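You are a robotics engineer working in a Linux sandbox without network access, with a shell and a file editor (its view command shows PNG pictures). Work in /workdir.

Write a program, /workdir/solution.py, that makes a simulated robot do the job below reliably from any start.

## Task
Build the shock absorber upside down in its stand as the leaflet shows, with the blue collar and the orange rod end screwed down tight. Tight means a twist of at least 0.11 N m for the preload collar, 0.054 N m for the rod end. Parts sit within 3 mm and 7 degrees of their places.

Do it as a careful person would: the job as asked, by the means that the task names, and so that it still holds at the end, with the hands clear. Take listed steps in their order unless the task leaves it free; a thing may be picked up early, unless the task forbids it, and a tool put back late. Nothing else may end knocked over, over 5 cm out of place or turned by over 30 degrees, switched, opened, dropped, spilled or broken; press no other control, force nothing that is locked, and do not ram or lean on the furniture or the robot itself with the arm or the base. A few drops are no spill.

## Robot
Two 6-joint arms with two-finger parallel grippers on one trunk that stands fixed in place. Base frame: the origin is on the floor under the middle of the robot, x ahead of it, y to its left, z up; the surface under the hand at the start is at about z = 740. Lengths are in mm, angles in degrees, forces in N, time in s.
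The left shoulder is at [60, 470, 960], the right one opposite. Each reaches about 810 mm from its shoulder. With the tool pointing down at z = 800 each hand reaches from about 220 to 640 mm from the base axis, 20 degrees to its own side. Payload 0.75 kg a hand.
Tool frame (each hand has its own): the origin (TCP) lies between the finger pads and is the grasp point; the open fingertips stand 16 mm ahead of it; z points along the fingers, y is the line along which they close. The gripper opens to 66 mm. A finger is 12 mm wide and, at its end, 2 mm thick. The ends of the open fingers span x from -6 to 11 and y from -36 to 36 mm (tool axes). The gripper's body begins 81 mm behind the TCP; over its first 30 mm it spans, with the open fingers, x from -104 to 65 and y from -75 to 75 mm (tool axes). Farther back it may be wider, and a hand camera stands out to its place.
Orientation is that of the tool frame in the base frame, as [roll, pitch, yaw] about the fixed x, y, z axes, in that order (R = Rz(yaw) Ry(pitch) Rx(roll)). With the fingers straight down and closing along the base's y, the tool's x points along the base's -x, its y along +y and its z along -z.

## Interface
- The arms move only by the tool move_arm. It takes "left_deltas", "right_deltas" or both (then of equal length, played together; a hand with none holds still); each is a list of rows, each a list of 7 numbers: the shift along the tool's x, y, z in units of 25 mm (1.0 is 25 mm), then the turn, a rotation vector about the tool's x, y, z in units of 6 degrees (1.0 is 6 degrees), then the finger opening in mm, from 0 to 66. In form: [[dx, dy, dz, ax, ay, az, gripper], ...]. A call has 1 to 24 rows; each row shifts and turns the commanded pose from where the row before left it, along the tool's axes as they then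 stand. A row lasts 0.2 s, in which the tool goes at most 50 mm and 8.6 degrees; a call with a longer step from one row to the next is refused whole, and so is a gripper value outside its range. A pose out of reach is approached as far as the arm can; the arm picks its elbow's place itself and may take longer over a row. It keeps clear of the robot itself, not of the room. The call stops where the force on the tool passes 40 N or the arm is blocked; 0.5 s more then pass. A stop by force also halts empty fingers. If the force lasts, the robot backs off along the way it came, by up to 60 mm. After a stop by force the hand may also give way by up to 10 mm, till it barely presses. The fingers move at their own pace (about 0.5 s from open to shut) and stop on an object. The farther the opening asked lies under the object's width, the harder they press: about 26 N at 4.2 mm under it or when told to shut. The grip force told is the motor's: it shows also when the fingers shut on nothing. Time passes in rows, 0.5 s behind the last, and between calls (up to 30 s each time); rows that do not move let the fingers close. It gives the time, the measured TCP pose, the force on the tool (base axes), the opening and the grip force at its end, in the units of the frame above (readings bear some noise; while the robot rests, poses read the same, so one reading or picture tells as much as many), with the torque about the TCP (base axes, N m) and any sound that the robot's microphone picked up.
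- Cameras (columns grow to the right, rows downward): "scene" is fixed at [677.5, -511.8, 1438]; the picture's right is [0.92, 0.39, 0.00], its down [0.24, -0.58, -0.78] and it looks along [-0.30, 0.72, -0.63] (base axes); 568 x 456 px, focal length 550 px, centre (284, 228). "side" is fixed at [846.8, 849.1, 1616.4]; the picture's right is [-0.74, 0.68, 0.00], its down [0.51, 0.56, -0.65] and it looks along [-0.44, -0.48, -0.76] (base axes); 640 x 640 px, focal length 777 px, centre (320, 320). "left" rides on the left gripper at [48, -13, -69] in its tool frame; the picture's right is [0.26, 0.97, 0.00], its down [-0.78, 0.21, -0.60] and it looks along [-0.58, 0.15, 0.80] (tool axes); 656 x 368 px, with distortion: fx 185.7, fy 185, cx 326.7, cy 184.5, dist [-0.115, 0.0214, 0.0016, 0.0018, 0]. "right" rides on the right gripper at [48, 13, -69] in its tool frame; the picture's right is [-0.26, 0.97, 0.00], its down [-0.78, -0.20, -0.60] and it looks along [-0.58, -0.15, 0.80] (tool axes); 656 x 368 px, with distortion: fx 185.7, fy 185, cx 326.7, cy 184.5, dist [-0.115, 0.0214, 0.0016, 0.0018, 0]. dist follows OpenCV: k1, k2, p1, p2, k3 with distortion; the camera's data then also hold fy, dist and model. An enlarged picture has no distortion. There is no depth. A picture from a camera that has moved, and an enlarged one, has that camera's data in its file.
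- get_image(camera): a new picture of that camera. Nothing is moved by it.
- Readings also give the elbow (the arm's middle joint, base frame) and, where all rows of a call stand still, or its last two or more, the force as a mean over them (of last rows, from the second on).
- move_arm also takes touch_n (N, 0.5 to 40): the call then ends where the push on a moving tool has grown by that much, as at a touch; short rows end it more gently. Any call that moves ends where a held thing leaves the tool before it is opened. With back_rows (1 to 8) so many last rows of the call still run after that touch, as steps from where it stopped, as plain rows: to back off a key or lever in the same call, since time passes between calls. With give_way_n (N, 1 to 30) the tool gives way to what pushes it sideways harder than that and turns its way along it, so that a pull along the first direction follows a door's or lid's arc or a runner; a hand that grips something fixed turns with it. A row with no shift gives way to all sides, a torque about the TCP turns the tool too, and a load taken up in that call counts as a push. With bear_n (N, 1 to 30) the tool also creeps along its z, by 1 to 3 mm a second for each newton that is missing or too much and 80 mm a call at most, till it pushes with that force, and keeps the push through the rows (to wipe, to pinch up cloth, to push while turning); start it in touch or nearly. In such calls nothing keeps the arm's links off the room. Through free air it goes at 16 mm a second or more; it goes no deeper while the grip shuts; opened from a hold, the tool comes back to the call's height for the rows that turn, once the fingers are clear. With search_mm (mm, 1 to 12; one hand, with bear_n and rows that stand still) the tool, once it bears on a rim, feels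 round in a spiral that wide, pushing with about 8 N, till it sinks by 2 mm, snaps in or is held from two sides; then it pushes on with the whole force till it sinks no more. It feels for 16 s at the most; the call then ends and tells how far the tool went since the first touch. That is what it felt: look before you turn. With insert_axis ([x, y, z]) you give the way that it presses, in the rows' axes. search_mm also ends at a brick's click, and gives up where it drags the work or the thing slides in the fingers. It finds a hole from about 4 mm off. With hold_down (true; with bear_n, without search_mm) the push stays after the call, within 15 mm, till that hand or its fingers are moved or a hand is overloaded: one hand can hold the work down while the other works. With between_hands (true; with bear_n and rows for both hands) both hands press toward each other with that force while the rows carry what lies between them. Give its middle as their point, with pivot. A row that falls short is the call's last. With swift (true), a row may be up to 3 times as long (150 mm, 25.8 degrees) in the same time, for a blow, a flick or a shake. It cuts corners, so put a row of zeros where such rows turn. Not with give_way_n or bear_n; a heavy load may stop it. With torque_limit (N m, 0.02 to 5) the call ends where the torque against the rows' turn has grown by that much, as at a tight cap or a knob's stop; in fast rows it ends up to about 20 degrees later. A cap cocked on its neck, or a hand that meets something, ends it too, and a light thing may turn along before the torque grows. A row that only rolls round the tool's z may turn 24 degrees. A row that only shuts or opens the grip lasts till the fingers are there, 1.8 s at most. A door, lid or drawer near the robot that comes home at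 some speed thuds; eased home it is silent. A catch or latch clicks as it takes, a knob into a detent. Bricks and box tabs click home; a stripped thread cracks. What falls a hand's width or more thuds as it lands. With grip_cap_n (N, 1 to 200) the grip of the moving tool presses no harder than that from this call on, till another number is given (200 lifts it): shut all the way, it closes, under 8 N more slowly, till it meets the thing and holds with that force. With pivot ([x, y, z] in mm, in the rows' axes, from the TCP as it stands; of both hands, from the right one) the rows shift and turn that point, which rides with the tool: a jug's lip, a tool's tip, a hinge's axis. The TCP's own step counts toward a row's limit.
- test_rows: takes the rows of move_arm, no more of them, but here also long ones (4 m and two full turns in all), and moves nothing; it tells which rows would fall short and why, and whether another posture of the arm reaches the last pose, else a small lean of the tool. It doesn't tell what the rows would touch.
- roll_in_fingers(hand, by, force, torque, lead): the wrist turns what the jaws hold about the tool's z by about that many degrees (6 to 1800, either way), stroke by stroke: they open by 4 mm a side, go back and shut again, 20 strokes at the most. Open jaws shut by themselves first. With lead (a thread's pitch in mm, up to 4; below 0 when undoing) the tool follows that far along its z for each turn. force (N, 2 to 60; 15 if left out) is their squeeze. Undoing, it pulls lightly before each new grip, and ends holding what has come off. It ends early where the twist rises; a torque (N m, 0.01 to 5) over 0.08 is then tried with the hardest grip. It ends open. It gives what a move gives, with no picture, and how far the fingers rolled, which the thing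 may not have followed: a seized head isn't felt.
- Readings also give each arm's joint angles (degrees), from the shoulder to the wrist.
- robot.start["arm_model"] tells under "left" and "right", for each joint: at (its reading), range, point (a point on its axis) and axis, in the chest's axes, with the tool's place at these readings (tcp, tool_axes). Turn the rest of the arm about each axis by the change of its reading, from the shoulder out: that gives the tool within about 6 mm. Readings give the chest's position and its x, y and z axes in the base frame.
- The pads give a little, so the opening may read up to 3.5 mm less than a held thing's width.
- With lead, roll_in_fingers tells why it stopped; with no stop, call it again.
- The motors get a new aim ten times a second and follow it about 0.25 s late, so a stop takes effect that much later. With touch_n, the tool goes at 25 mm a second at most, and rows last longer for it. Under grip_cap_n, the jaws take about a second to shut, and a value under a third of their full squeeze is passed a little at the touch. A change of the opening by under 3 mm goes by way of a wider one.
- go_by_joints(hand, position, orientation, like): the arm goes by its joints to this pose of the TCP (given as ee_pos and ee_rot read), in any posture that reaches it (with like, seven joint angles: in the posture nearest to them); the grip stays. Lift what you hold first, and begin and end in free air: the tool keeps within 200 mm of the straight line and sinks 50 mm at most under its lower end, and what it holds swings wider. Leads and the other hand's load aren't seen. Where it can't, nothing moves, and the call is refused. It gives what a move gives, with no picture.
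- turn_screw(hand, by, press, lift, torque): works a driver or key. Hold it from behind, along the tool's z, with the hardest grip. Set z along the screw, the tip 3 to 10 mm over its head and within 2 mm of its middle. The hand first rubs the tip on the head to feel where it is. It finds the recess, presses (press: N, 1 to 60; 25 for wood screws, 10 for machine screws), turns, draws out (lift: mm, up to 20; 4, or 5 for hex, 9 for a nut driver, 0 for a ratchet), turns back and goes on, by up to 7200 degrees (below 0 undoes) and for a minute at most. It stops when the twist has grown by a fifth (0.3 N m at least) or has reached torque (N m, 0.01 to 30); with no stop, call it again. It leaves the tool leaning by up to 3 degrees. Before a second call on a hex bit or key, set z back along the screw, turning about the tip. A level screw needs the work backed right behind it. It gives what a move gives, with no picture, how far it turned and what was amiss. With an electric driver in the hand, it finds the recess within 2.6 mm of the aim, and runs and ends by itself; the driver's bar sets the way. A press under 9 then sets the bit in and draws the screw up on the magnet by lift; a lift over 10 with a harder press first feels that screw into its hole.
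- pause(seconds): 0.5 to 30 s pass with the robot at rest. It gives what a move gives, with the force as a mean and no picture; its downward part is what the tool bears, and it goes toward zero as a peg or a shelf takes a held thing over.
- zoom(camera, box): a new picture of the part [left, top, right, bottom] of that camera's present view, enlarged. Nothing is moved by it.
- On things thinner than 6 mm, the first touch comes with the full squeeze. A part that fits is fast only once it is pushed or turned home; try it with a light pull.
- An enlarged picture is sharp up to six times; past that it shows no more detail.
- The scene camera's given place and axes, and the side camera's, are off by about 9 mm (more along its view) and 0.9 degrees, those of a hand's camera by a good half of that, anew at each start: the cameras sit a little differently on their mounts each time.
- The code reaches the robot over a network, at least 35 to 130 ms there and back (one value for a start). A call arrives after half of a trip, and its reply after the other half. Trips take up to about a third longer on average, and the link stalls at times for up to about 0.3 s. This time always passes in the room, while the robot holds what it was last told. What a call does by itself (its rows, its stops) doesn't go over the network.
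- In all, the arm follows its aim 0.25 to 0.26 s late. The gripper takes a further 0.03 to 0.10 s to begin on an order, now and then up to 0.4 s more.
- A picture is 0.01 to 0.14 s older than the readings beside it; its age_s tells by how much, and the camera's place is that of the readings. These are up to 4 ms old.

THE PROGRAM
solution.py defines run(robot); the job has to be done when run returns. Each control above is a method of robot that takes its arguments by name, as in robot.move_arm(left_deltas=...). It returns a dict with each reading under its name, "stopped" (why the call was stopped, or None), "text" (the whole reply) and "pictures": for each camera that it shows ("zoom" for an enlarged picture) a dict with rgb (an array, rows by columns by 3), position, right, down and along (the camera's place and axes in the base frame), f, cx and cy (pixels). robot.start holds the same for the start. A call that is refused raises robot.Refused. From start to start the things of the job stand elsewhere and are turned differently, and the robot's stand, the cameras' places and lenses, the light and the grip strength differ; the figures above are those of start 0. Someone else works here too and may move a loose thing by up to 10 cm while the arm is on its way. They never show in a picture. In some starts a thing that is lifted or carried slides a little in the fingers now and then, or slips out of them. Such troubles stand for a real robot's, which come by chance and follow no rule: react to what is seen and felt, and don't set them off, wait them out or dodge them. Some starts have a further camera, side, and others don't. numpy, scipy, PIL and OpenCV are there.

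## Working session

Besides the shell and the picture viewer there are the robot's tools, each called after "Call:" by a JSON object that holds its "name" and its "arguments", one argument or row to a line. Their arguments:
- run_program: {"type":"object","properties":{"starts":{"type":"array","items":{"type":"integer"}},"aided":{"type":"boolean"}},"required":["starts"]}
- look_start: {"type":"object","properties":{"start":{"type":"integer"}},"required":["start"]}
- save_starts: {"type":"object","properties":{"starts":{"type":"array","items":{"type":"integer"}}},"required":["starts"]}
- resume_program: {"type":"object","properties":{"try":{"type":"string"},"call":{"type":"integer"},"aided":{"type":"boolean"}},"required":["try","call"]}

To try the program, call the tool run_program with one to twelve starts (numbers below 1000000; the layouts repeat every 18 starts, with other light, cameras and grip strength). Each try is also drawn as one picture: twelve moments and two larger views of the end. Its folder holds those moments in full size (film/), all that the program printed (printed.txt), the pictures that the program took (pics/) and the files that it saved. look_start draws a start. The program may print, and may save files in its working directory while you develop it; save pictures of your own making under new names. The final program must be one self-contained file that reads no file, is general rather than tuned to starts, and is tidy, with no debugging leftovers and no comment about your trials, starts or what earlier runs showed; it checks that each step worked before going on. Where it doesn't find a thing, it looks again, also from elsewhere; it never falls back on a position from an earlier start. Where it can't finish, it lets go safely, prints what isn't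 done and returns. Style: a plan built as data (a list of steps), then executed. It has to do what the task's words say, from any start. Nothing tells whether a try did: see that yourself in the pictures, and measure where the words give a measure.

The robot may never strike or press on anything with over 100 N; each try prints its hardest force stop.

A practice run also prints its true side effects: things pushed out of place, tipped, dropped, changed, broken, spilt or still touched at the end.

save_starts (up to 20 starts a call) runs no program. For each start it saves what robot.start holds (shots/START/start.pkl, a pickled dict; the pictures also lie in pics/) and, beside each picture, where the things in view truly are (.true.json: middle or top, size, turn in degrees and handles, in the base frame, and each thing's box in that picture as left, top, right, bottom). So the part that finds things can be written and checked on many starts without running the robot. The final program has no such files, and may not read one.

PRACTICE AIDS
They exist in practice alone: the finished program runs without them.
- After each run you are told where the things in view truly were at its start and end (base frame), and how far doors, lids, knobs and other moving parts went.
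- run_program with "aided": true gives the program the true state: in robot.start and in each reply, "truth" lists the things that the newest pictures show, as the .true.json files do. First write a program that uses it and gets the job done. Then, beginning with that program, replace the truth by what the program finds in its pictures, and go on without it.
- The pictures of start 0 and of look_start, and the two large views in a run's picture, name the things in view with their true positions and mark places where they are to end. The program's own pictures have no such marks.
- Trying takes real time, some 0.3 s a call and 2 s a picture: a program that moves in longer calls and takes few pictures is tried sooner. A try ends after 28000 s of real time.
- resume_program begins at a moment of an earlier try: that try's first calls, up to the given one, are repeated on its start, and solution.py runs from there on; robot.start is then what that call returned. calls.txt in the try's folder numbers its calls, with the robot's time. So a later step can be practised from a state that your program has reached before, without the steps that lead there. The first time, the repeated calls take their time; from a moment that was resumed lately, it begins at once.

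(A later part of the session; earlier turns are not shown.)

```bash
cd /workdir; sed -n 290,520p src/60_job.py; cat dev/tail.py; cat dev/build.py dev/ed.py
```

```text
        kind, handling = arm.load, HANDLING[arm.load]
        way_in = self.bench.way_in(kind)

        def tool_at(height):
            return self.bench.seated(kind) @ shift(Z * height) @ spin @ inverse(arm.load_pose)

        def lower(height, step, tolerance):
            line = self.bench.seated(kind) @ shift(aside)
            return arm.lower(origin(arm.load_pose), line, origin(line)[2] + height, step, tolerance)

        for aside in [np.zeros(3)] * 2 + list(carry(turn(Z, [0, 180, 90, 270]), X * 1.5)):
            targets, costs = self.bench.mounting_costs(arm, kind, inverse(arm.load_pose)[None])
            if not np.isfinite(costs.min()):
                break
            spin = inverse(self.bench.seated(kind)) @ targets[costs.argmin()]
            self.travel(arm, hovering(tool_at(way_in), 18))
            self.examine_stand(arm)
            if kind is not BODY:
                self.examine_shaft(arm)
            self.examine_load(arm)
            arm.move(tool_at(way_in + 12), 8)
            lower(way_in + 5, 4, 1.5)
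            self.examine_load(arm)
            if angle_between(axis_of(arm.load_pose), -Z) > handling.lean * 1.3 + 5:
                break
            if lower(way_in - 4, 2.5, 0.6) and lower(handling.thread + 6, 8, 2):
                lower(handling.thread + 0.5, 3, 1.2)
                self.examine_load(arm)
            height = carry(inverse(self.bench.seated(kind)) @ arm.pose, origin(arm.load_pose))[2]
            if height < handling.thread + 2.5:
                self.leave(arm)
                return
            arm.move(tool_at(way_in + 12), 8)
        if kind is not BODY:
            self.set_down(arm)
        raise Trouble(f"the {kind.name} does not go into its place")

    def leave(self, arm):
        """Let go of a part that is in its place; the rod end is first given a start on its thread."""
        kind = arm.load
        self.turned[kind] = 90 * (kind is ROD_END)
        if self.turned[kind]:
            arm.bear(7)
            arm.roll(self.turned[kind], 12)
        arm.bear(min(arm.push, 1))
        arm.release()
        arm.move(backed(arm.pose, 30), 10)
        arm.move(arm.raised(arm.pose, OVER_SHOCK), 20)

    def come_down(self, kind):
        """Bring the builder's open fingers down over a part on the shock."""
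        arm = self.bench.builder
        arm.opening = max(HANDLING[kind].widths) + 14
        self.travel(arm, arm.raised(self.bench.stroke(kind)[0], OVER_SHOCK))
        self.examine_stand(arm)
        arm.move(backed(self.bench.stroke(kind)[0], 12), 15)

    def grip_mounted(self, kind, tool):
        """Grip a part on the shock, with the hand turned like the pose tool."""
        arm, handling = self.bench.builder, HANDLING[kind]
        arm.roll(arm.linkage.angles(tool)[5] - arm.angles[5], 22)
        self.examine_stand(arm)
        self.examine_mounted(arm, kind, [origin(inverse(self.bench.seated(kind)) @ self.places[kind])[2]])
        tools = self.bench.rolling_costs(kind, self.places[kind])[0]
        arm.settle(shift(origin(tools[0]) - origin(tool)) @ tool, handling.pad() * Z, 1.2)
        arm.grip(0)
        if not -3.8 < arm.gap - handling.width(inverse(self.places[kind]) @ arm.pose) < 1.2:
            raise Trouble(f"the fingers missed the {kind.name}")

    def pull_off(self, kind):
        """Take a part that has stuck too high off the shock again."""
        arm = self.bench.builder
        self.come_down(kind)
        self.grip_mounted(kind, self.bench.stroke(kind)[0])
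        arm.load, arm.load_pose = kind, inverse(arm.pose) @ self.places.pop(kind)
        arm.move(arm.raised(arm.pose, OVER_SHOCK + HANDLING[kind].hold), 8)

    # ---- the steps

    def position_stand(self):
        """Slide the stand a little if the builder lacks the reach or the room to screw where it is."""
        if self.stand_slid or not self.bench.stand_shift().any():
            return
        arm = self.take(STAND).arm
        tool = shift(self.bench.stand_shift()) @ arm.pose
        self.stand_slid = True
        arm.move(tool, 5)
        arm.settle(tool, HANDLING[STAND].pad(), 1.5)
        self.places[STAND] = levelled(arm.pose @ arm.load_pose)
        arm.release(30)
        arm.move(backed(tool, 80), 12)
        self.examine_stand(arm)

    def mount(self, kind):
        """Bring a part to its place on the shock and see that it is there."""
        for _ in range(10):
            holding = [arm for arm in self.arms if arm.load is kind]
            if holding:
                self.insert(holding[0])
                continue
            if kind not in self.places or self.bench.over(STAND, kind.middle(self.places[kind]), -30):
                self.places.pop(kind, None)
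                height = self.inspect(kind)
                if height is None:
                    self.survey(kind)
                elif height > HANDLING[kind].thread + 4:
                    self.pull_off(kind)
                else:
                    self.bench.built.append(kind)
                    return
                continue
            grasp = self.take(kind)
            self.lift(grasp.arm)
            if not grasp.direct:
                self.set_down(grasp.arm)
        raise Trouble(f"the {kind.name} is still not in its place")

    def tighten(self, kind):
        """Screw a part down, stroke by stroke, until it is tight."""
        arm, handling = self.bench.builder, HANDLING[kind]
        self.come_down(kind)
        tight = False
        while not tight:
            to_go = handling.winding() - self.turned.setdefault(kind, 0)
            if to_go < -1080:
                raise Trouble(f"the {kind.name} turns without getting tight")
            tool, length = self.bench.stroke(kind)
            self.grip_mounted(kind, tool)
            first, across = arm.angles[5], 90 * round((yaw_of(self.places[kind]) - yaw_of(arm.pose)) / 90)
            self.run_down(arm, first + min(length, to_go - 50))
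            tight = self.pull_tight(arm, handling, first + length)
            self.turned[kind] += arm.angles[5] - first
            self.places[kind] = self.places[kind] @ turn(Z, yaw_of(arm.pose) + across - yaw_of(self.places[kind]))
            arm.bear(1)
            arm.grip(max(handling.widths) + 14)
        arm.move(arm.raised(arm.pose, OVER_SHOCK), 15)

    def run_down(self, arm, last):
        """Turn a part briskly along the free stretch of its thread, up to the tool roll last."""
        arm.bear(6)
        while arm.angles[5] < last - 3:
            if arm.roll(min(110, last - arm.angles[5]), 16, torque_limit=0.15):
                return
            self.free_twists.append(arm.twist)

    def pull_tight(self, arm, handling, last):
        """Turn a part gently up to the tool roll last, holding the stand down. Gives whether it became tight."""
        yaw, twists = yaw_of(self.places[STAND]), [0]
        while arm.angles[5] < last - 3:
            arm.bear(max(arm.push, handling.press))
            arm.roll(min(3 if twists[-1] > 0.4 * handling.twist else 8, last - arm.angles[5]), 11)
            twists.append(arm.twist - np.median(self.free_twists))
            if min(twists[-2:]) > handling.twist or twists[-1] > handling.twist + 0.1:
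                return True
            if twists[-1] > 0.4 * handling.twist or len(twists) % 3 == 0:
                self.examine_stand(arm)
                if wrap(yaw - yaw_of(self.places[STAND])) > 5:
                    return True
        return False

    def recover(self):
        """After a trouble, open fingers that hold no loose part, and lift the hands clear."""
        for arm in self.arms:
            if arm.opening == 0 and (arm.load is STAND or not arm.holds()):
                arm.bear(min(arm.push, 2))
                arm.release(max(14, 40 - arm.gap))
            height = OVER_SHOCK + (HANDLING[arm.load].hold if arm.load else 0)
            if origin(arm.pose)[2] < height - 10:
                arm.move(arm.raised(arm.pose, height), 12)


@dataclass(frozen=True)
class Step:
    what: str
    action: object
    arguments: tuple = ()
    tries: int = 5


PLAN = [
    Step("raise the hands", Job.raise_hands),
    Step("calibrate cameras and arms", Job.calibrate, tries=2),
    Step("find the things", Job.survey, tries=2),
    Step("bring the stand within reach", Job.position_stand),
    Step("put the shock body into the stand", Job.mount, (BODY,)),
    Step("put the preload collar on", Job.mount, (COLLAR,)),
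    Step("screw the preload collar tight", Job.tighten, (COLLAR,)),
    Step("put the bump stop on", Job.mount, (BUMP_STOP,)),
    Step("put the coil spring on", Job.mount, (SPRING,)),
    Step("put the spring seat on", Job.mount, (SEAT,)),
    Step("put the rod end on", Job.mount, (ROD_END,)),
    Step("screw the rod end tight", Job.tighten, (ROD_END,)),
    Step("take the hands clear", Job.withdraw),
]
WIND_DOWN = [
    Step("put down what is held", Job.let_go, tries=2),
    Step("take the hands clear", Job.withdraw, tries=2),
]


def perform(robot, job, step):
    """Try a step until it works. Gives whether it did."""
    for attempt in range(step.tries + 1):
        try:
            if attempt:
                job.recover()
            if attempt < step.tries:
                step.action(job, *step.arguments)
                return True
        except (Trouble, robot.Refused) as trouble:
            print(f"{step.what}: {trouble}")
    return False


def run(robot):
    job = Job(robot)
    for number, step in enumerate(PLAN):
        if not perform(robot, job, step):
            for last_step in WIND_DOWN:
                perform(robot, job, last_step)
            print("Not done: " + "; ".join(step.what for step in PLAN[number:]))
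            return
    print("The shock absorber is built.")


# ======================= development only =======================
import pickle, time, traceback
np.set_printoptions(precision=1, suppress=True, linewidth=220)
cv2.setNumThreads(1)
class Log:
    def __init__(s, robot):
        s.r = robot; s.start = robot.start; s.Refused = robot.Refused; s.truth = {}; s.age = {}; s.log = []; s.ev = []; s.log.append(('start', {}, s.slim(robot.start))); s.t = 0
    def slim(s, r):
        for t in r.get('truth', []): s.truth[t['name']] = t; s.age[t['name']] = len(s.log)
        r = {k: v for k, v in r.items()}; r['real'] = time.time(); r['text'] = r['text'][:1800]
        r['pictures'] = {c: {k: (cv2.imencode('.jpg', v[..., ::-1], [1, 96, cv2.IMWRITE_JPEG_SAMPLING_FACTOR, cv2.IMWRITE_JPEG_SAMPLING_FACTOR_444])[1] if k == 'rgb' else v) for k, v in p.items()} for c, p in r.get('pictures', {}).items()}; return r
    def __getattr__(s, n):
        def f(**k):
            if time.time() - T0 > LIMIT or len(TROUBLES) > MOST: raise SystemError('dev limit')
            r = getattr(s.r, n)(**k); s.log.append((n, k, s.slim(r))); s.t = r.get('time_s', s.t)
            x = [l for l in r['text'].split('\n') if n != 'zoom' and l and not l.startswith(('left_', 'right_', 'chest', 'time_s', 'left joints', 'right joints', 'truth', 'head pan'))]
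            if x: say('   !!', ' / '.join(x)[:260])
            return r
        return f
def say(*a): print(f'{len(LOG.log)-1:4d}', *a)
TN = {'stand': 'shock stand', 'holder': 'shock parts holder'}
def versus(kind, pose):
    if pose is None: return 'none'
    t = LOG.truth.get(TN.get(kind.name, kind.name)); m = kind.middle(pose)
    s = f'{m} y{yaw_of(pose):.1f} t{angle_between(axis_of(pose), Z):.1f}'
    return s + (f" | err {m - t['centre']} y{t['yaw']:.0f} t{t['tilt']}{'' if LOG.age[t['name']] >= len(LOG.log)-2 else ' (old)'}" if t else '')
DEPTH = [0]
_spot, _refine, _view = spot, refine, Arm.view
def spot(view, kind, *a):
    DEPTH[0] += 1; r = _spot(view, kind, *a); DEPTH[0] -= 1; return r
def refine(view, kind, *a, **k):
    r = _refine(view, kind, *a, **k)
    if not DEPTH[0]:
        say(f'      see {kind.name} {r[0]:.2f}', versus(kind, r[1]))
        LOG.ev.append(dict(call=view.call, kind=kind.name, merit=r[0], pose=r[1], camera=view.camera, args=a, kw=k, blinds=[(next((K.name for K in (STAND, *PARTS) if K.shape is sh), view.gap), P) for sh, P in view.blinds]))
    return r
def view_(self, box):
    v = _view(self, box); v.call = len(LOG.log) - 1; v.gap = self.gap; LOG.log[-1][2]['camera'] = v.camera; LOG.log[-1][2]['tool'] = self.pose; return v
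Arm.view = view_
def trace(cls, name, after, before=None):
    f = getattr(cls, name)
    def g(self, *a, **k):
        if before: say(before(self, *a))
        r = f(self, *a, **k); x = after and after(self, r, *a)
        if x: say(x)
        return r
    setattr(cls, name, g)
TR = []
def _l(s, r, point, line, height, *a):
    x = f'      lower to {height:.1f} {r} ' + ' '.join(f'({p[0]:.1f},{p[1]:.1f},{p[2] + origin(line)[2] - height:.1f}|{F:.0f})' for P, F in TR for p in [carry(inverse(line) @ P, point)]); return x
_lower, _settle = Arm.lower, Arm.settle
def lower_(s, *a): TR.clear(); r = _lower(s, *a); say(_l(s, r, *a)); return r
def settle_(s, goal, point, *a):
    TR.clear(); TR.append((s.pose, 0)); _settle(s, goal, point, *a); say('      settle', *[carry(P, point) - carry(goal, point) for P, F in TR], f'ang {angle_between(axis_of(goal), axis_of(s.pose)):.1f} F{TR[-1][1]:.0f}')
Arm.lower, Arm.settle = lower_, settle_
def _s(s, r, *a):
    e = LOG.log[-1][2]; TR.append((s.pose, e[s.hand + '_contact_force'][2])); e['qc'] = s.command; e['q'] = s.reading
trace(Arm, '_send', _s)
trace(Arm, 'grip', lambda s, r, o: f'      grip {s.hand} {o:.0f} -> {s.gap}' if o == 0 else '')
TW = []
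trace(Arm, 'roll', lambda s, r, *a: TW.append(f'{s.angles[5]:.0f}:{s.twist:.2f}/{s.push:.0f}' + ('S' if r else '')))
def rel(kind):
    T = LOG.truth
    return f"rel {wrap(T[kind.name]['yaw'] - T['shock body']['yaw'])} z {T[kind.name]['centre'][2]} stand {T['shock stand']['yaw']}" if T else ''
trace(Job, 'leave', None, lambda s, a: f'    leave {a.load.name} ' + rel(a.load))
def _w(s, r, arm, h, *a): kind = COLLAR if h is HANDLING[COLLAR] else ROD_END; x = f'    wind {r} {s.turned[kind]:.0f} {rel(kind)} gap {arm.gap} ' + ' '.join(TW); TW.clear(); return x
trace(Job, 'pull_tight', _w)
trace(Job, 'choose_grasp', lambda s, g, k: f'    grasp {k.name} {g.cost:.1f} ' + (f'{g.arm.hand} direct={g.direct} lean {angle_between(axis_of(g.grip), -Z):.0f} q {g.arm.linkage.angles(g.place @ g.grip).round()}' if g.arm else ''))
trace(Job, 'recognise', lambda s, r, k, v: f'    recognise {k.name} {r} ' + versus(k, s.places.get(k)))
trace(Job, 'examine_shaft', lambda s, r, a: f'      shaft tip off {carry(inverse(s.bench.seated(BODY)) @ s.places[BODY], Z * 115)} ' + versus(BODY, s.places[BODY]))
trace(Job, 'examine_load', lambda s, r, a: f'      in hand {carry(a.load_pose, Z * HANDLING[a.load].hold)} axis {np.degrees(axis_of(a.load_pose)[:2])} gap {a.gap}')
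trace(Job, 'travel', lambda s, r, a, g: f'    travel {a.hand} {origin(g).round()} err {origin(a.pose) - origin(g)} q {a.angles.round()}')
for _n in ('set_down', 'insert'): trace(Job, _n, None, lambda s, a, _n=_n: f'  {_n} {a.load.name}')
_perform, _run = perform, run
def perform(robot, job, step):
    say(f'STEP {step.what}  t={LOG.t:.0f} real={time.time() - T0:.0f} cpu={time.process_time():.0f}'); r = _perform(robot, job, step)
    if step.action.__name__ == 'calibrate': say('offsets', *[(a.offsets * 10).round() / 10 for a in job.arms])
    return r and step.what != STOP_AFTER
def run(robot):
    global LOG, T0
    LOG = Log(robot); T0 = time.time()
    try: _run(LOG)
    except Exception: print(traceback.format_exc())
    finally: pickle.dump(LOG.log, open('log.pkl', 'wb')); pickle.dump(LOG.ev, open('ev.pkl', 'wb'))
_print = print
def print(*a):
    _print(*a, file=open('trace.txt', 'a'))
    if not str(a[0])[:4].strip().isdigit(): _print(*a); TROUBLES.append(a)
TROUBLES = []; LIMIT = 3000; MOST = 6
import glob,sys
s=''.join(open(f).read() for f in sorted(glob.glob('/workdir/src/*.py')))
if len(sys.argv)<2 or sys.argv[1]!='final': s+=open('/workdir/dev/tail.py').read()+f"STOP_AFTER={sys.argv[1] if len(sys.argv)>1 else ''!r}\n"
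compile(s,'s','exec');open('/workdir/solution.py','w').write(s);print(len(s.split('\n')),'lines')
def sub(f,*pairs):
    import glob
    f=glob.glob('/workdir/src/'+f+'*')[0] if '/' not in f else f
    s=open(f).read()
    for a,b in pairs:
        assert a in s,(f,a);s=s.replace(a,b)
    open(f,'w').write(s)
def block(f,start,end,new):
    import glob
    f=glob.glob('/workdir/src/'+f+'*')[0]
    s=open(f).read();a=s.index(start);b=s.index(end,a+1) if end else len(s)
    open(f,'w').write(s[:a]+new+s[b:])
```

```bash
cd /workdir; ls dev
```

```text
a1.py
b1.pkl
b1.py
build.py
c1.py
c2.py
c3.py
c4.py
c5.py
cal.pkl
cams.pkl
e1.py
e2.py
e3.py
ed.py
ev.py
inhand.py
k1.py
k2.py
lib.py
p1.py
pnp.pkl
slip.py
st.py
sum.py
t1.py
t10.py
t11.py
t12.py
t13.py
t14.py
t15.py
t16.py
t2.py
t3.py
t4.py
t5.py
t6.py
t7.py
t8.py
t9.py
tail.py
```

```bash
cd /workdir/dev; cat lib.py p1.py sum.py c5.py ev.py; cat st.py slip.py inhand.py
```

```text
import glob,sys,pickle,time,os
sys.path.insert(0,'/workdir')
for _f in sorted(glob.glob('/workdir/src/*.py')): exec(compile(open(_f).read(),_f,'exec'))
from lg import pics
from mont import montage
np.set_printoptions(precision=2,suppress=True,linewidth=200)
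def loadrun(r): return pickle.load(open(sorted(glob.glob(f'/workdir/runs/{r}/log.pkl'))[-1],'rb'))
def draw(bgr,view,items,gamma=.6,k=1,crop=None):
    im=(255*(bgr/255.)**gamma).astype(np.uint8)
    o=np.zeros(2)
    if crop is not None:
        c,h,n=crop;u=view.project(c);h=h*view.scale(c);k=n/(2*h);o=u+.5-h
        im=cv2.warpAffine(im,np.array([[k,0,(.5-o[0])*k-.5],[0,k,(.5-o[1])*k-.5]]),(n,n),flags=cv2.INTER_CUBIC)
    else: im=cv2.resize(im,None,fx=k,fy=k,interpolation=cv2.INTER_CUBIC)
    for shape,pose in items:
        tol=max(1.3,.25*view.scale(origin(pose)));e=view.edges(shape,pose,int(round(2.5*tol)));m=view.misses(e,pose)
        for u,mm,w in zip(view.project(carry(pose,e[0])),m,e[3]):
            x,y=((u+.5-o)*k).astype(int)
            if x>=0 and y>=0: im[y:y+1+(k>1.5),x:x+1+(k>1.5)]=(0,255,0) if abs(mm)<tol and w>.2 else (0,0,255)
    return im
def vec(T): return np.r_[origin(T),rotation_vector(T)]
def mk(x): return shift(x[:3])@turn(np.array(x[3:6]))
def nominal(start,h): return inverse(read_pose(start,h))@camera_pose(start['pictures'][h])
NAMES={'stand':'shock stand','holder':'shock parts holder','body':'shock body','collar':'preload collar','bump stop':'bump stop','spring':'coil spring','seat':'spring seat','rod end':'rod end'}
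def survey_views(starts=(54,55,56,57,59,62,64,65,67),hands=('left',)):
    C=pickle.load(open('/workdir/dev/cams.pkl','rb'))
    for s in starts:
        L=loadrun(f'023_start{s}')
        for h in hands:
            K=Linkage(L[0][2],h);M,x,n=C[s][h]
            for p in pics(L):
                if p['kind']=='zoom' and p['cam']==h:
                    T=K.pose(K.angles(read_pose(p['read'],h))+x);p['v']=View(p,T@M,[(fingers(p['read'][h+'_finger_gap']),T)]);p['T']=C[s]['T'];p['s']=s;p['tool']=T;yield p
def close_views(S):
    M,x=pickle.load(open('/workdir/dev/cal.pkl','rb'))[30];K=Linkage(loadrun('005_start30')[0][2],'left')
    for r,c in S.items():
        for p in pics(loadrun(f'{r:03d}_start30')):
            if p['call'] in c and p['kind']=='zoom':
                T=K.pose(K.angles(read_pose(p['read'],'left'))+x);p['v']=View(p,T@M,[(fingers(p['read']['left_finger_gap']),T)]);p['T']={t['name']:t for t in p['truth']};p['s']=r;p['tool']=T;yield p
def true_pose(p,n):
    t=p['T'].get(NAMES[n])
    return None if t is None else shift(np.array(t['centre'])-Z*t['size'][2]/2)@turn(Z,t['yaw'])
def bary(sh,pts):
    C=np.vstack([p.corners for p in sh]);o=np.cumsum([0]+[len(p.corners) for p in sh]);E=np.vstack([p.edges+k for k,p in zip(o,sh)]);a,b=C[E[:,0]],C[E[:,1]]
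    t=np.clip(((pts[:,None]-a)*(b-a)).sum(2)/(((b-a)**2).sum(1)+1e-12),0,1);d=norm(a+t[...,None]*(b-a)-pts[:,None]);k=d.argmin(1);return E[k],t[np.arange(len(k)),k][:,None]
def fit_shape(make,f0,fs,obs,slacks=(2,1.5,1,.7,.5,.4,.4)):
    """obs: list of [view,pose,spread]; returns params, poses"""
    f0=np.array(f0,float);f=f0.copy();X_=np.zeros((len(obs),6));n=len(f)
    pose=lambda i,x:obs[i][1]@mk(x*obs[i][2])
    for sl in slacks:
        sh=make(f);C0=np.vstack([p.corners for p in sh]);dC=np.array([(np.vstack([p.corners for p in make(f+.01*e)])-C0)/.01 for e in np.eye(n)]);fb=f.copy()
        O=[]
        for i,(v,P,sp) in enumerate(obs):
            w=int(max(2,round(sl*v.scale(origin(P)))));e=v.edges(sh,pose(i,X_[i]),w);O.append((e,w,*bary(sh,e[0])))
        for it in range(5):
            N=n+6*len(obs);H=np.diag(np.r_[1/np.array(fs,float)**2*np.ones(n),np.ones(N-n)]);g=H@np.r_[f-f0,X_.ravel()]
            for i,(e,w,E,t) in enumerate(O):
                def r(y):
                    C=C0+np.tensordot(y[:n]-fb,dC,1);return obs[i][0].misses([C[E[:,0]]*(1-t)+C[E[:,1]]*t,*e[1:]],pose(i,y[n:]))
                y=np.r_[f,X_[i]];r0=r(y);J=np.array([(r(y+1e-3*d)-r0)/1e-3 for d in np.eye(n+6)]).T;W=.36*e[3]**2/((.2*w)**2+r0**2);ix=np.r_[0:n,n+6*i:n+6*i+6]
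                H[np.ix_(ix,ix)]+=J.T@(W[:,None]*J);g[ix]+=J.T@(W*r0)
            d=-np.linalg.solve(H,g);f=f+d[:n];X_+=d[n:].reshape(-1,6)
    return f,[pose(i,X_[i]) for i in range(len(obs))]
KINDS={k.name:k for k in (STAND,HOLDER,LEAFLET,*PARTS)}
def view_at(L,call,blinds=None):
    r=L[call][2];p=dict(r['pictures']['zoom']);bgr=cv2.imdecode(p['rgb'],1);p['rgb']=bgr[...,::-1]
    if blinds is None:
        h=L[call][1]['camera'];gap=next(l[2][h+'_finger_gap'] for l in L[call::-1] if h+'_finger_gap' in l[2]);blinds=[(gap,r['tool'])]
    v=View(p,r['camera'],[(KINDS[n].shape if isinstance(n,str) else fingers(n),P) for n,P in blinds]);v.bgr=bgr;return v
def events(run): return pickle.load(open(f'/workdir/runs/{run}/ev.pkl','rb'))
def truth_at(L,call):
    T={}
    for l in L[:call+1]:
        for t in l[2].get('truth',[]): T[t['name']]=t
    return T
from lib import *
import tr
st=loadrun('023_start54')[0][2];st['pictures']={c:dict(p,rgb=cv2.imdecode(p['rgb'],1)) for c,p in st['pictures'].items()}
class R:
    start=st
    def get_image(s,camera): return st
LF={0:(343,601,-89),1:(421,516,-89),2:(442,505,-90),10:(393,585,-89),13:(400,423,-86)}
KN={STAND:'shock stand',HOLDER:'shock parts holder',LEAFLET:'leaflet'};KN.update({k:k.name for k in PARTS})
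def desc(t):
    if not np.isfinite(t.cost): return 'inf'
    return f"{t.arm.hand[0]}{'' if t.direct else 'R'}{t.cost:.1f}(l{angle_between(axis_of(t.grip),-Z):.0f})"
for s in eval(sys.argv[1]):
    T=tr.truth(s);B=Bench();A=[Arm(R(),h) for h in ('left','right')]
    for k,n in KN.items():
        t=T.get(n)
        if t is None and k is LEAFLET and s in LF: t=dict(centre=[*LF[s][:2],873],yaw=LF[s][2],tilt=0)
        if t is None: continue
        Rm=turn(Z,t['yaw'])
        if t['tilt']>80: Rm=turn(Z,{1:15,8:90,11:85}[s])@turn(Y,90)
        B.places[k]=shift(np.array(t['centre'])+.3*Z)@Rm@shift(-Z*k.height/2)
    pts=[];room=np.minimum(B.CELLS[:,0]-min(t['centre'][0] for t in T.values())+30,100)
    for n,t in T.items():
        if n not in KN.values() and 'size' in t:
            l=carry(inverse(shift(t['centre'])@turn(Z,t['yaw'])),B.CELLS)[:,:2];d=norm(np.maximum(abs(l)-np.array(t['size'][:2])/2,0));room=np.minimum(room,d);c=B.CELLS[d==0][::3];pts+=[c+12*Z]+([c+42*Z] if t['size'][2]>20 else [])
    B.clutter=np.vstack(pts+[np.zeros((0,3))]);B.room=room;out=[];t0=time.time();B.builder=A[0];J=Job(R());J.bench=B;J.places=B.places;J.arms=A
    d=A[0].distance(origin(B.places[STAND]))
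    if HOLDER not in B.places: B.places[HOLDER]=levelled(B.places[BODY]@shift([50,-32,0]))
    S=shift(B.stand_shift())@B.places[STAND];out.append(str((origin(S)-origin(B.places[STAND]))[:2].round())+desc(J.choose_grasp(STAND)));B.places[STAND]=S
    for k in PARTS:
        out.append(k.name[-4:]+' '+desc(J.choose_grasp(k)));B.places[k]=B.seated(k);B.built.append(k)
        if HANDLING[k].pitch: out[-1]+=' '+''.join('#' if x>50 else str(min(9,int(x))) for x in B.rolling_costs(k,B.places[k])[1][::2])+f' {B.stroke(k)[1]} v{len(B.viewpoints())}'
    print(s,int(d),' | '.join(out),round(time.time()-t0),flush=True)
from lib import *
import re
for d in sorted(glob.glob(f'/workdir/runs/{sys.argv[1]}_start*'),key=lambda d:int(d.split('start')[1])):
    s=int(d.split('start')[1]);tr=open(d+'/trace.txt').read().split('\n');L=pickle.load(open(d+'/log.pkl','rb'))
    print(f"== {s} L{s%18} real {L[-1][2]['real']-L[0][2]['real']:.0f} grip {max(l[2].get('left_grasp_force',0) for l in L):.0f}",[l for l in tr if 'STEP' in l][-1].split()[-1],[l[12:] for l in tr if 'offsets' in l])
    last='0'
    for l in tr:
        if l[:4].strip().isdigit():
            last=l[:4]
            if '!!' in l: print('  ',l[:170])
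        elif l and 'is built' not in l: print('  ',last,'TROUBLE',l[:100])
    if 'truth' in L[0][2]:
        for n in ('preload collar','rod end'):
            i=[k for k,l in enumerate(tr) if 'leave '+n in l]
            if i:
                j=[l for l in tr[i[-1]:] if 'wind True' in l]
                if j: print('   ',n,'short by',wrap(float(j[0].split('rel ')[1].split()[0])-float(tr[i[-1]].split('rel ')[1].split()[0])),' '.join(j[0].split()[-9:]))
        T={}
        for i,(n,k,r) in enumerate(L):
            for t in [t for t in r.get('truth',[]) if t['name'] in NAMES.values()]:
                o=T.get(t['name']);T[t['name']]=(i,t)
                if o and 'left_ee_pos' in r and norm(np.array(t['centre'])-o[1]['centre'])>12:
                    near=min(norm(np.array(t['centre'])-r[h+'_ee_pos'])+1000*(r[h+'_grasp_force']<5) for h in ('left','right'))
                    if near>70: print('    MOVED',t['name'],o[0],o[1]['centre'],'->',i,t['centre'],t.get('tilt'))
from lib import *
# rod end: 1-DOF fits, also from a wrong start; body: yaw of the tab
for d in sorted(glob.glob(f'/workdir/runs/025_start*')):
    run=d.split('/')[-1];L=loadrun(run);E=events(run);out=[];seen=set();lp=None;lastc=0
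    for e in [e for e in E if e['kind']=='rod end' and 'axes' in e['kw']][:6]:
        c=e['call'];v=view_at(L,c,e['blinds']);T=L[c][2]['tool']
        if e['blinds'][0][0]>10: continue
        plumb=T@turn(Y,heading(-T[2,[2,0]]))
        new=lp is None or any(n=='move_arm' and list(k.values())[0][-1][6]>0 and list(k)[0][0]==L[c][1]['camera'][0] for n,k,r in L[lastc:c]);lastc=c
        if new:
            g=e['args'][0][0];s,p=refine(v,ROD_END,[g],np.array([2,.05,0,0,0,0]),1.5,axes=plumb);lp=inverse(T)@p;out.append(f"| dx{(lp-inverse(T)@g)[0,3]:.1f} {s:.2f}")
        else:
            r=[]
            for off in (0,-3,-7):
                s,p=refine(v,ROD_END,[T@shift(Z*off)@lp],np.array([0,.05,2,0,0,0]),1.5,np.outer(range(-3,10),axis_of(plumb)),plumb);r.append(f"{(inverse(T)@p-lp)[2,3]:.1f}")
            out.append(','.join(r)+f'({s:.2f})')
    o2=[]
    for e in [e for e in E if e['kind']=='shock body' and 'axes' in e['kw'] and e['merit']>.6][:3]:
        v=view_at(L,e['call'],e['blinds']);P=e['pose'];p=fit([(v,BODY.shape)],P,np.array([0,0,0,0,0,5]),P,1.5);ty=truth_at(L,e['call'])['shock body']['yaw']
        o2.append(f"{wrap(yaw_of(P)-ty,180):.0f}>{wrap(yaw_of(p)-ty,180):.0f}")
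    print(run[-2:],'tab',*o2,*out)
from lib import *
ims=[];lab=[]
args=sys.argv[1:];N=int(os.environ.get('N',400));G=float(os.environ.get('G',.7))
for run,calls in zip(args[::2],args[1::2]):
    L=loadrun(run);E=events(run)
    for c in eval('['+calls+']'):
        es=[e for e in E if e['call']==c and e['pose'] is not None]
        if not es:
            v=view_at(L,c);ims.append(cv2.resize(v.bgr,(N,N)));lab.append(f'{run[9:]}:{c}');continue
        e=max(es,key=lambda e:e['merit']);v=view_at(L,c,e['blinds']);k=KINDS[e['kind']];P=e['pose']
        lk=v.likeness(k.shape,P,np.zeros((1,3)),1.2)[0]/k.contrast;ins=v.shows(carry(P,np.vstack([p.corners for p in k.shape if p.colour]))).mean()
        print(run,c,k.name,f"merit {e['merit']:.2f} agree {v.agreement(k.shape,P):.2f} like {lk:.2f} sight {ins:.2f}",v.size)
        ims.append(draw(v.bgr,v,[(k.shape,P)],G,crop=(k.middle(P),float(os.environ.get('Z',1.3))*np.hypot(k.radius,k.height/2)+5,N)));lab.append(f"{run[9:]}:{c} {e['merit']:.2f}")
montage(ims,min(len(ims),1600//N),N,'/workdir/v/a.jpg',lab)
import re,glob,numpy as np,pickle,sys
for d in sorted(glob.glob(f'/workdir/runs/{sys.argv[1]}_start*')):
    L=pickle.load(open(d+'/log.pkl','rb'));out=[]
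    steps=[(int(l[:4]),l.split('STEP ')[1].split('  ')[0]) for l in open(d+'/trace.txt') if 'STEP' in l]
    for name in ('shock stand','shock parts holder'):
      last=None
      for i,(n,k,r) in enumerate(L):
        for t in r.get('truth',[]):
            if t['name']==name:
                v=np.r_[t['centre'][:2],t['yaw'],t['tilt']]
                if last is None: last=first=v
                if (abs(v-last)>[2,2,3,1]).any(): last=v;s=[s for c,s in steps if c<i][-1].split();out.append(f"{name[6]}{i}{s[0][0]}{s[-2][:3]}{(v-first).astype(int).tolist()}".replace(' ',''))
    print(d.split('start')[1],' '.join(out)[:300])
from lib import *
import re
for d in sorted(glob.glob(f'/workdir/runs/{sys.argv[1]}_start*'),key=lambda d:int(d.split('start')[1])):
    s=int(d.split('start')[1]);L=pickle.load(open(d+'/log.pkl','rb'))
    K={h:Linkage(L[0][2],h) for h in ('left','right')};off={}
    for n,k,r in L[60:]:
        if n=='zoom':
            h=k['camera'];off[h]=K[h].angles(r['tool'])-K[h].angles(camera_pose(r['pictures']['zoom'])@inverse(nominal(L[0][2],h)))
    cur=None;print('==',s)
    def flush():
        if cur and len(cur[2])>2:
            a=np.array([x[1] for x in cur[2]]);dd=a-a[0]
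            out=[];last=np.zeros(4)
            for (i,_),e in zip(cur[2],dd):
                if (abs(e-last)>[2,2,1.6,2.5]).any(): out.append(f'{i}:{e.round().astype(int)}');last=e
            if out: print('  ',cur[0],cur[1],cur[2][0][0],'-',cur[2][-1][0],' '.join(out)[:230])
    for i,(n,k,r) in enumerate(L):
        if n!='move_arm': continue
        h='left' if 'left_deltas' in k else 'right'
        if k[h+'_deltas'][-1][6]!=0:
            if cur and cur[0]==h: flush();cur=None
            continue
        P=K[h].pose(K[h].angles(read_pose(r,h))+off[h]);T={t['name']:t for t in r.get('truth',[]) if t['name'] in [p.name for p in PARTS]}
        if not cur:
            g=r[h+'_finger_gap'];nm=min(PARTS,key=lambda p:abs(HANDLING[p].widths[1]-1.3-g)).name;cur=(h,nm,[])
        if cur[0]==h and cur[1] in T:
            t=T[cur[1]];kind=KINDS[cur[1]]
            if not cur[2]: loc=carry(inverse(P),np.array(t['centre']));ax=P[:3,:3].T@Z;t0=t['tilt'];H=HANDLING[kind];loc0=H.pad()+ax*(kind.height/2-H.hold);bias=np.array(t['centre'])-carry(P,loc0)
            cur[2].append((i,np.r_[carry(inverse(P),np.array(t['centre'])-bias),t['tilt']-angle_between(P[:3,:3]@ax,Z)]))
import re,glob,numpy as np,sys
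for d in sorted(glob.glob(f'/workdir/runs/{sys.argv[1]}_start*')):
    seq=[]
    def flush():
        if seq:
            a=np.array([s[1] for s in seq])
            if (np.ptp(a,axis=0)>[1,1,1,2,2]).any() or abs(a[0,2]-11)>3 or abs(a[0,0]-2)>2.2: print(d.split('start')[1],seq[0][2],' '.join(f"{c}:({v[0]},{v[2]},{v[3]}|{m})" for c,v,k,m in seq)[:230])
        seq.clear()
    for l in open(d+'/trace.txt'):
        m=re.search(r'see (.*?) (\d\.\d\d) ',l)
        if m: last=m
        if ' grip ' in l: flush()
        m=re.search(r'in hand \[(.*?)\] axis \[(.*?)\]',l)
        if m: seq.append((int(l[:4]),np.array((m[1]+' '+m[2]).split(),float),last[1],last[2]))
    flush()
```

```bash
cd /workdir; grep -h '!!' runs/025_start*/trace.txt | cut -c1-260 | head -12; for s in 85 76 86 89; do echo == $s; awk '/STEP bring/,/STEP put the shock/' runs/025_start$s/trace.txt | grep -A3 'grip left' | cut -c1-330; done; grep -h 'recognise shock body' runs/025_start7[2-5]/trace.txt | head -4; ls runs/025_start72; head -5 runs/026*/printed.txt | cut -c1-200
```

```text
 322    !! right hand out of reach, approached as far as the arm can: row 12 (row 12: the arm would meet the robot's body; short by 5.0 mm and 1.0 degrees)
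 323    !! right hand out of reach, approached as far as the arm can: row 1 (row 1: the arm would meet the robot's body; short by 26.0 mm and 1.0 degrees)
 338    !! right hand out of reach, approached as far as the arm can: row 1 (row 1: the arm would meet the robot's body; short by 26.0 mm and 1.0 degrees)
 353    !! right hand out of reach, approached as far as the arm can: row 1 (row 1: the arm would meet the robot's body; short by 26.0 mm and 1.0 degrees)
 368    !! right hand out of reach, approached as far as the arm can: row 1 (row 1: the arm would meet the robot's body; short by 27.0 mm and 1.0 degrees)
 378    !! left hand out of reach, approached as far as the arm can: row 1 (row 1: the arm would meet the robot's body; short by 16.0 mm and 0.0 degrees)
 195    !! left hand out of reach, approached as far as the arm can: row 2 (row 2: the arm would meet the robot's body; short by 4.0 mm and 0.0 degrees)
 197    !! left hand out of reach, approached as far as the arm can: row 2 (row 2: the arm would meet the robot's body; short by 4.0 mm and 0.0 degrees)
 202    !! left hand out of reach, approached as far as the arm can: row 2 (row 2: the arm would meet the robot's body; short by 4.0 mm and 0.0 degrees)
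 204    !! left hand out of reach, approached as far as the arm can: row 1 (row 1: the arm would meet the robot's body; short by 5.0 mm and 1.0 degrees)
 209    !! left hand out of reach, approached as far as the arm can: row 2 (row 2: the arm would meet the robot's body; short by 4.0 mm and 0.0 degrees)
 211    !! left hand out of reach, approached as far as the arm can: row 1 (row 1: the arm would meet the robot's body; short by 3.0 mm and 0.0 degrees)
== 85
  97       grip left 0 -> 24.5
 106       settle [-1.8 -1.9 -0.1] [-2.7 -0.2  0. ] [-2.6 -0.1  0. ] [ 0.8  2.9 -0.1] [3.2 2.7 0.1] [3.  2.5 0.1] [-2.4 -1.1  0. ] [-1.8 -0.3  0.3] [ 0.6 -1.2  1. ] ang 1.0 F0
 109       see stand 0.92 [448.3  38.8 756.7] y101.7 t0.1 | err [ 2.3 -4.2  1.7] y102 t0
 109 STEP put the shock body into the stand  t=192 real=509 cpu=52
== 76
  93       grip left 0 -> 24.4
 102       settle [10.6 15.2 -0.2] [ 3.8 -0.  -0.2] [ 3.8 -0.1 -0.2] [-7.4 -7.1  0.1] [-7.4 -7.1 -0.1] [-7.4 -7.  -0.1] [-7.3 -6.9 -0.3] [-6.7 -6.7 -0. ] [ 2.8  2.  -0.2] ang 0.0 F-2
 105       see stand 0.99 [448.3 101.1 755.8] y74.7 t0.0 | err [-0.7  5.1  0.8] y74 t0
 105 STEP put the shock body into the stand  t=193 real=495 cpu=50
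== 86
  96       grip left 0 -> 24.4
 105       settle [11.6 11.9  0.1] [6.8 2.2 0.3] [ 0.  -4.2  0.1] [-4.8 -4.7 -0.2] [-7.8 -3.1 -0. ] [-8.2 -2.6 -0.1] [-8.2 -2.6 -0.2] [-7.1 -2.7 -0.4] [-6.9 -2.7 -0.4] ang 0.2 F3
 108       see stand 0.99 [332.3  50.5 755.8] y97.3 t0.0 | err [3.3 4.5 0.8] y-83 t0
 108 STEP put the shock body into the stand  t=209 real=550 cpu=65
== 89
  92       grip left 0 -> 30.6
  98       settle [ 2.9  8.9 -1.2] [-3.2 -7.1 -0.8] [-3.4 -5.2 -0.8] [2.6 1.3 0.5] [1.6 1.8 0.9] [0.1 0.1 1. ] ang 0.3 F-9
 101       see stand 0.99 [368.4 183.4 755.2] y12.6 t0.0 | err [11.4 -6.6  0.2] y-167 t0
 101 STEP put the shock body into the stand  t=203 real=521 cpu=67
  80     recognise shock body True [413.5  54.6 803.5] y0.8 t0.0 | err [ 0.5  9.6 -0.5] y-90 t0
  83     recognise shock body True [484.  -57.8 803.5] y87.2 t0.0 | err [-7.   2.2 -0.5] y-93 t0
  82     recognise shock body True [508.3  36.8 803.5] y86.7 t0.0 | err [-3.7  5.8 -0.5] y-94 t0
  80     recognise shock body True [387.2 -74.8 803.5] y90.3 t0.0 | err [-1.8  0.2 -0.5] y-80 t0
calls.txt
ev.pkl
film
film.png
log.pkl
pics
printed.txt
solution.py
trace.txt
left hand would fall short: row 10, 11, 12, 13, 14, 15, 16, 17, 18, 19, 20, 21, 22, 23 (row 10: the arm would meet the robot's body; short by 10.0 mm and 0.0 degrees; no clear posture reaches the last
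```

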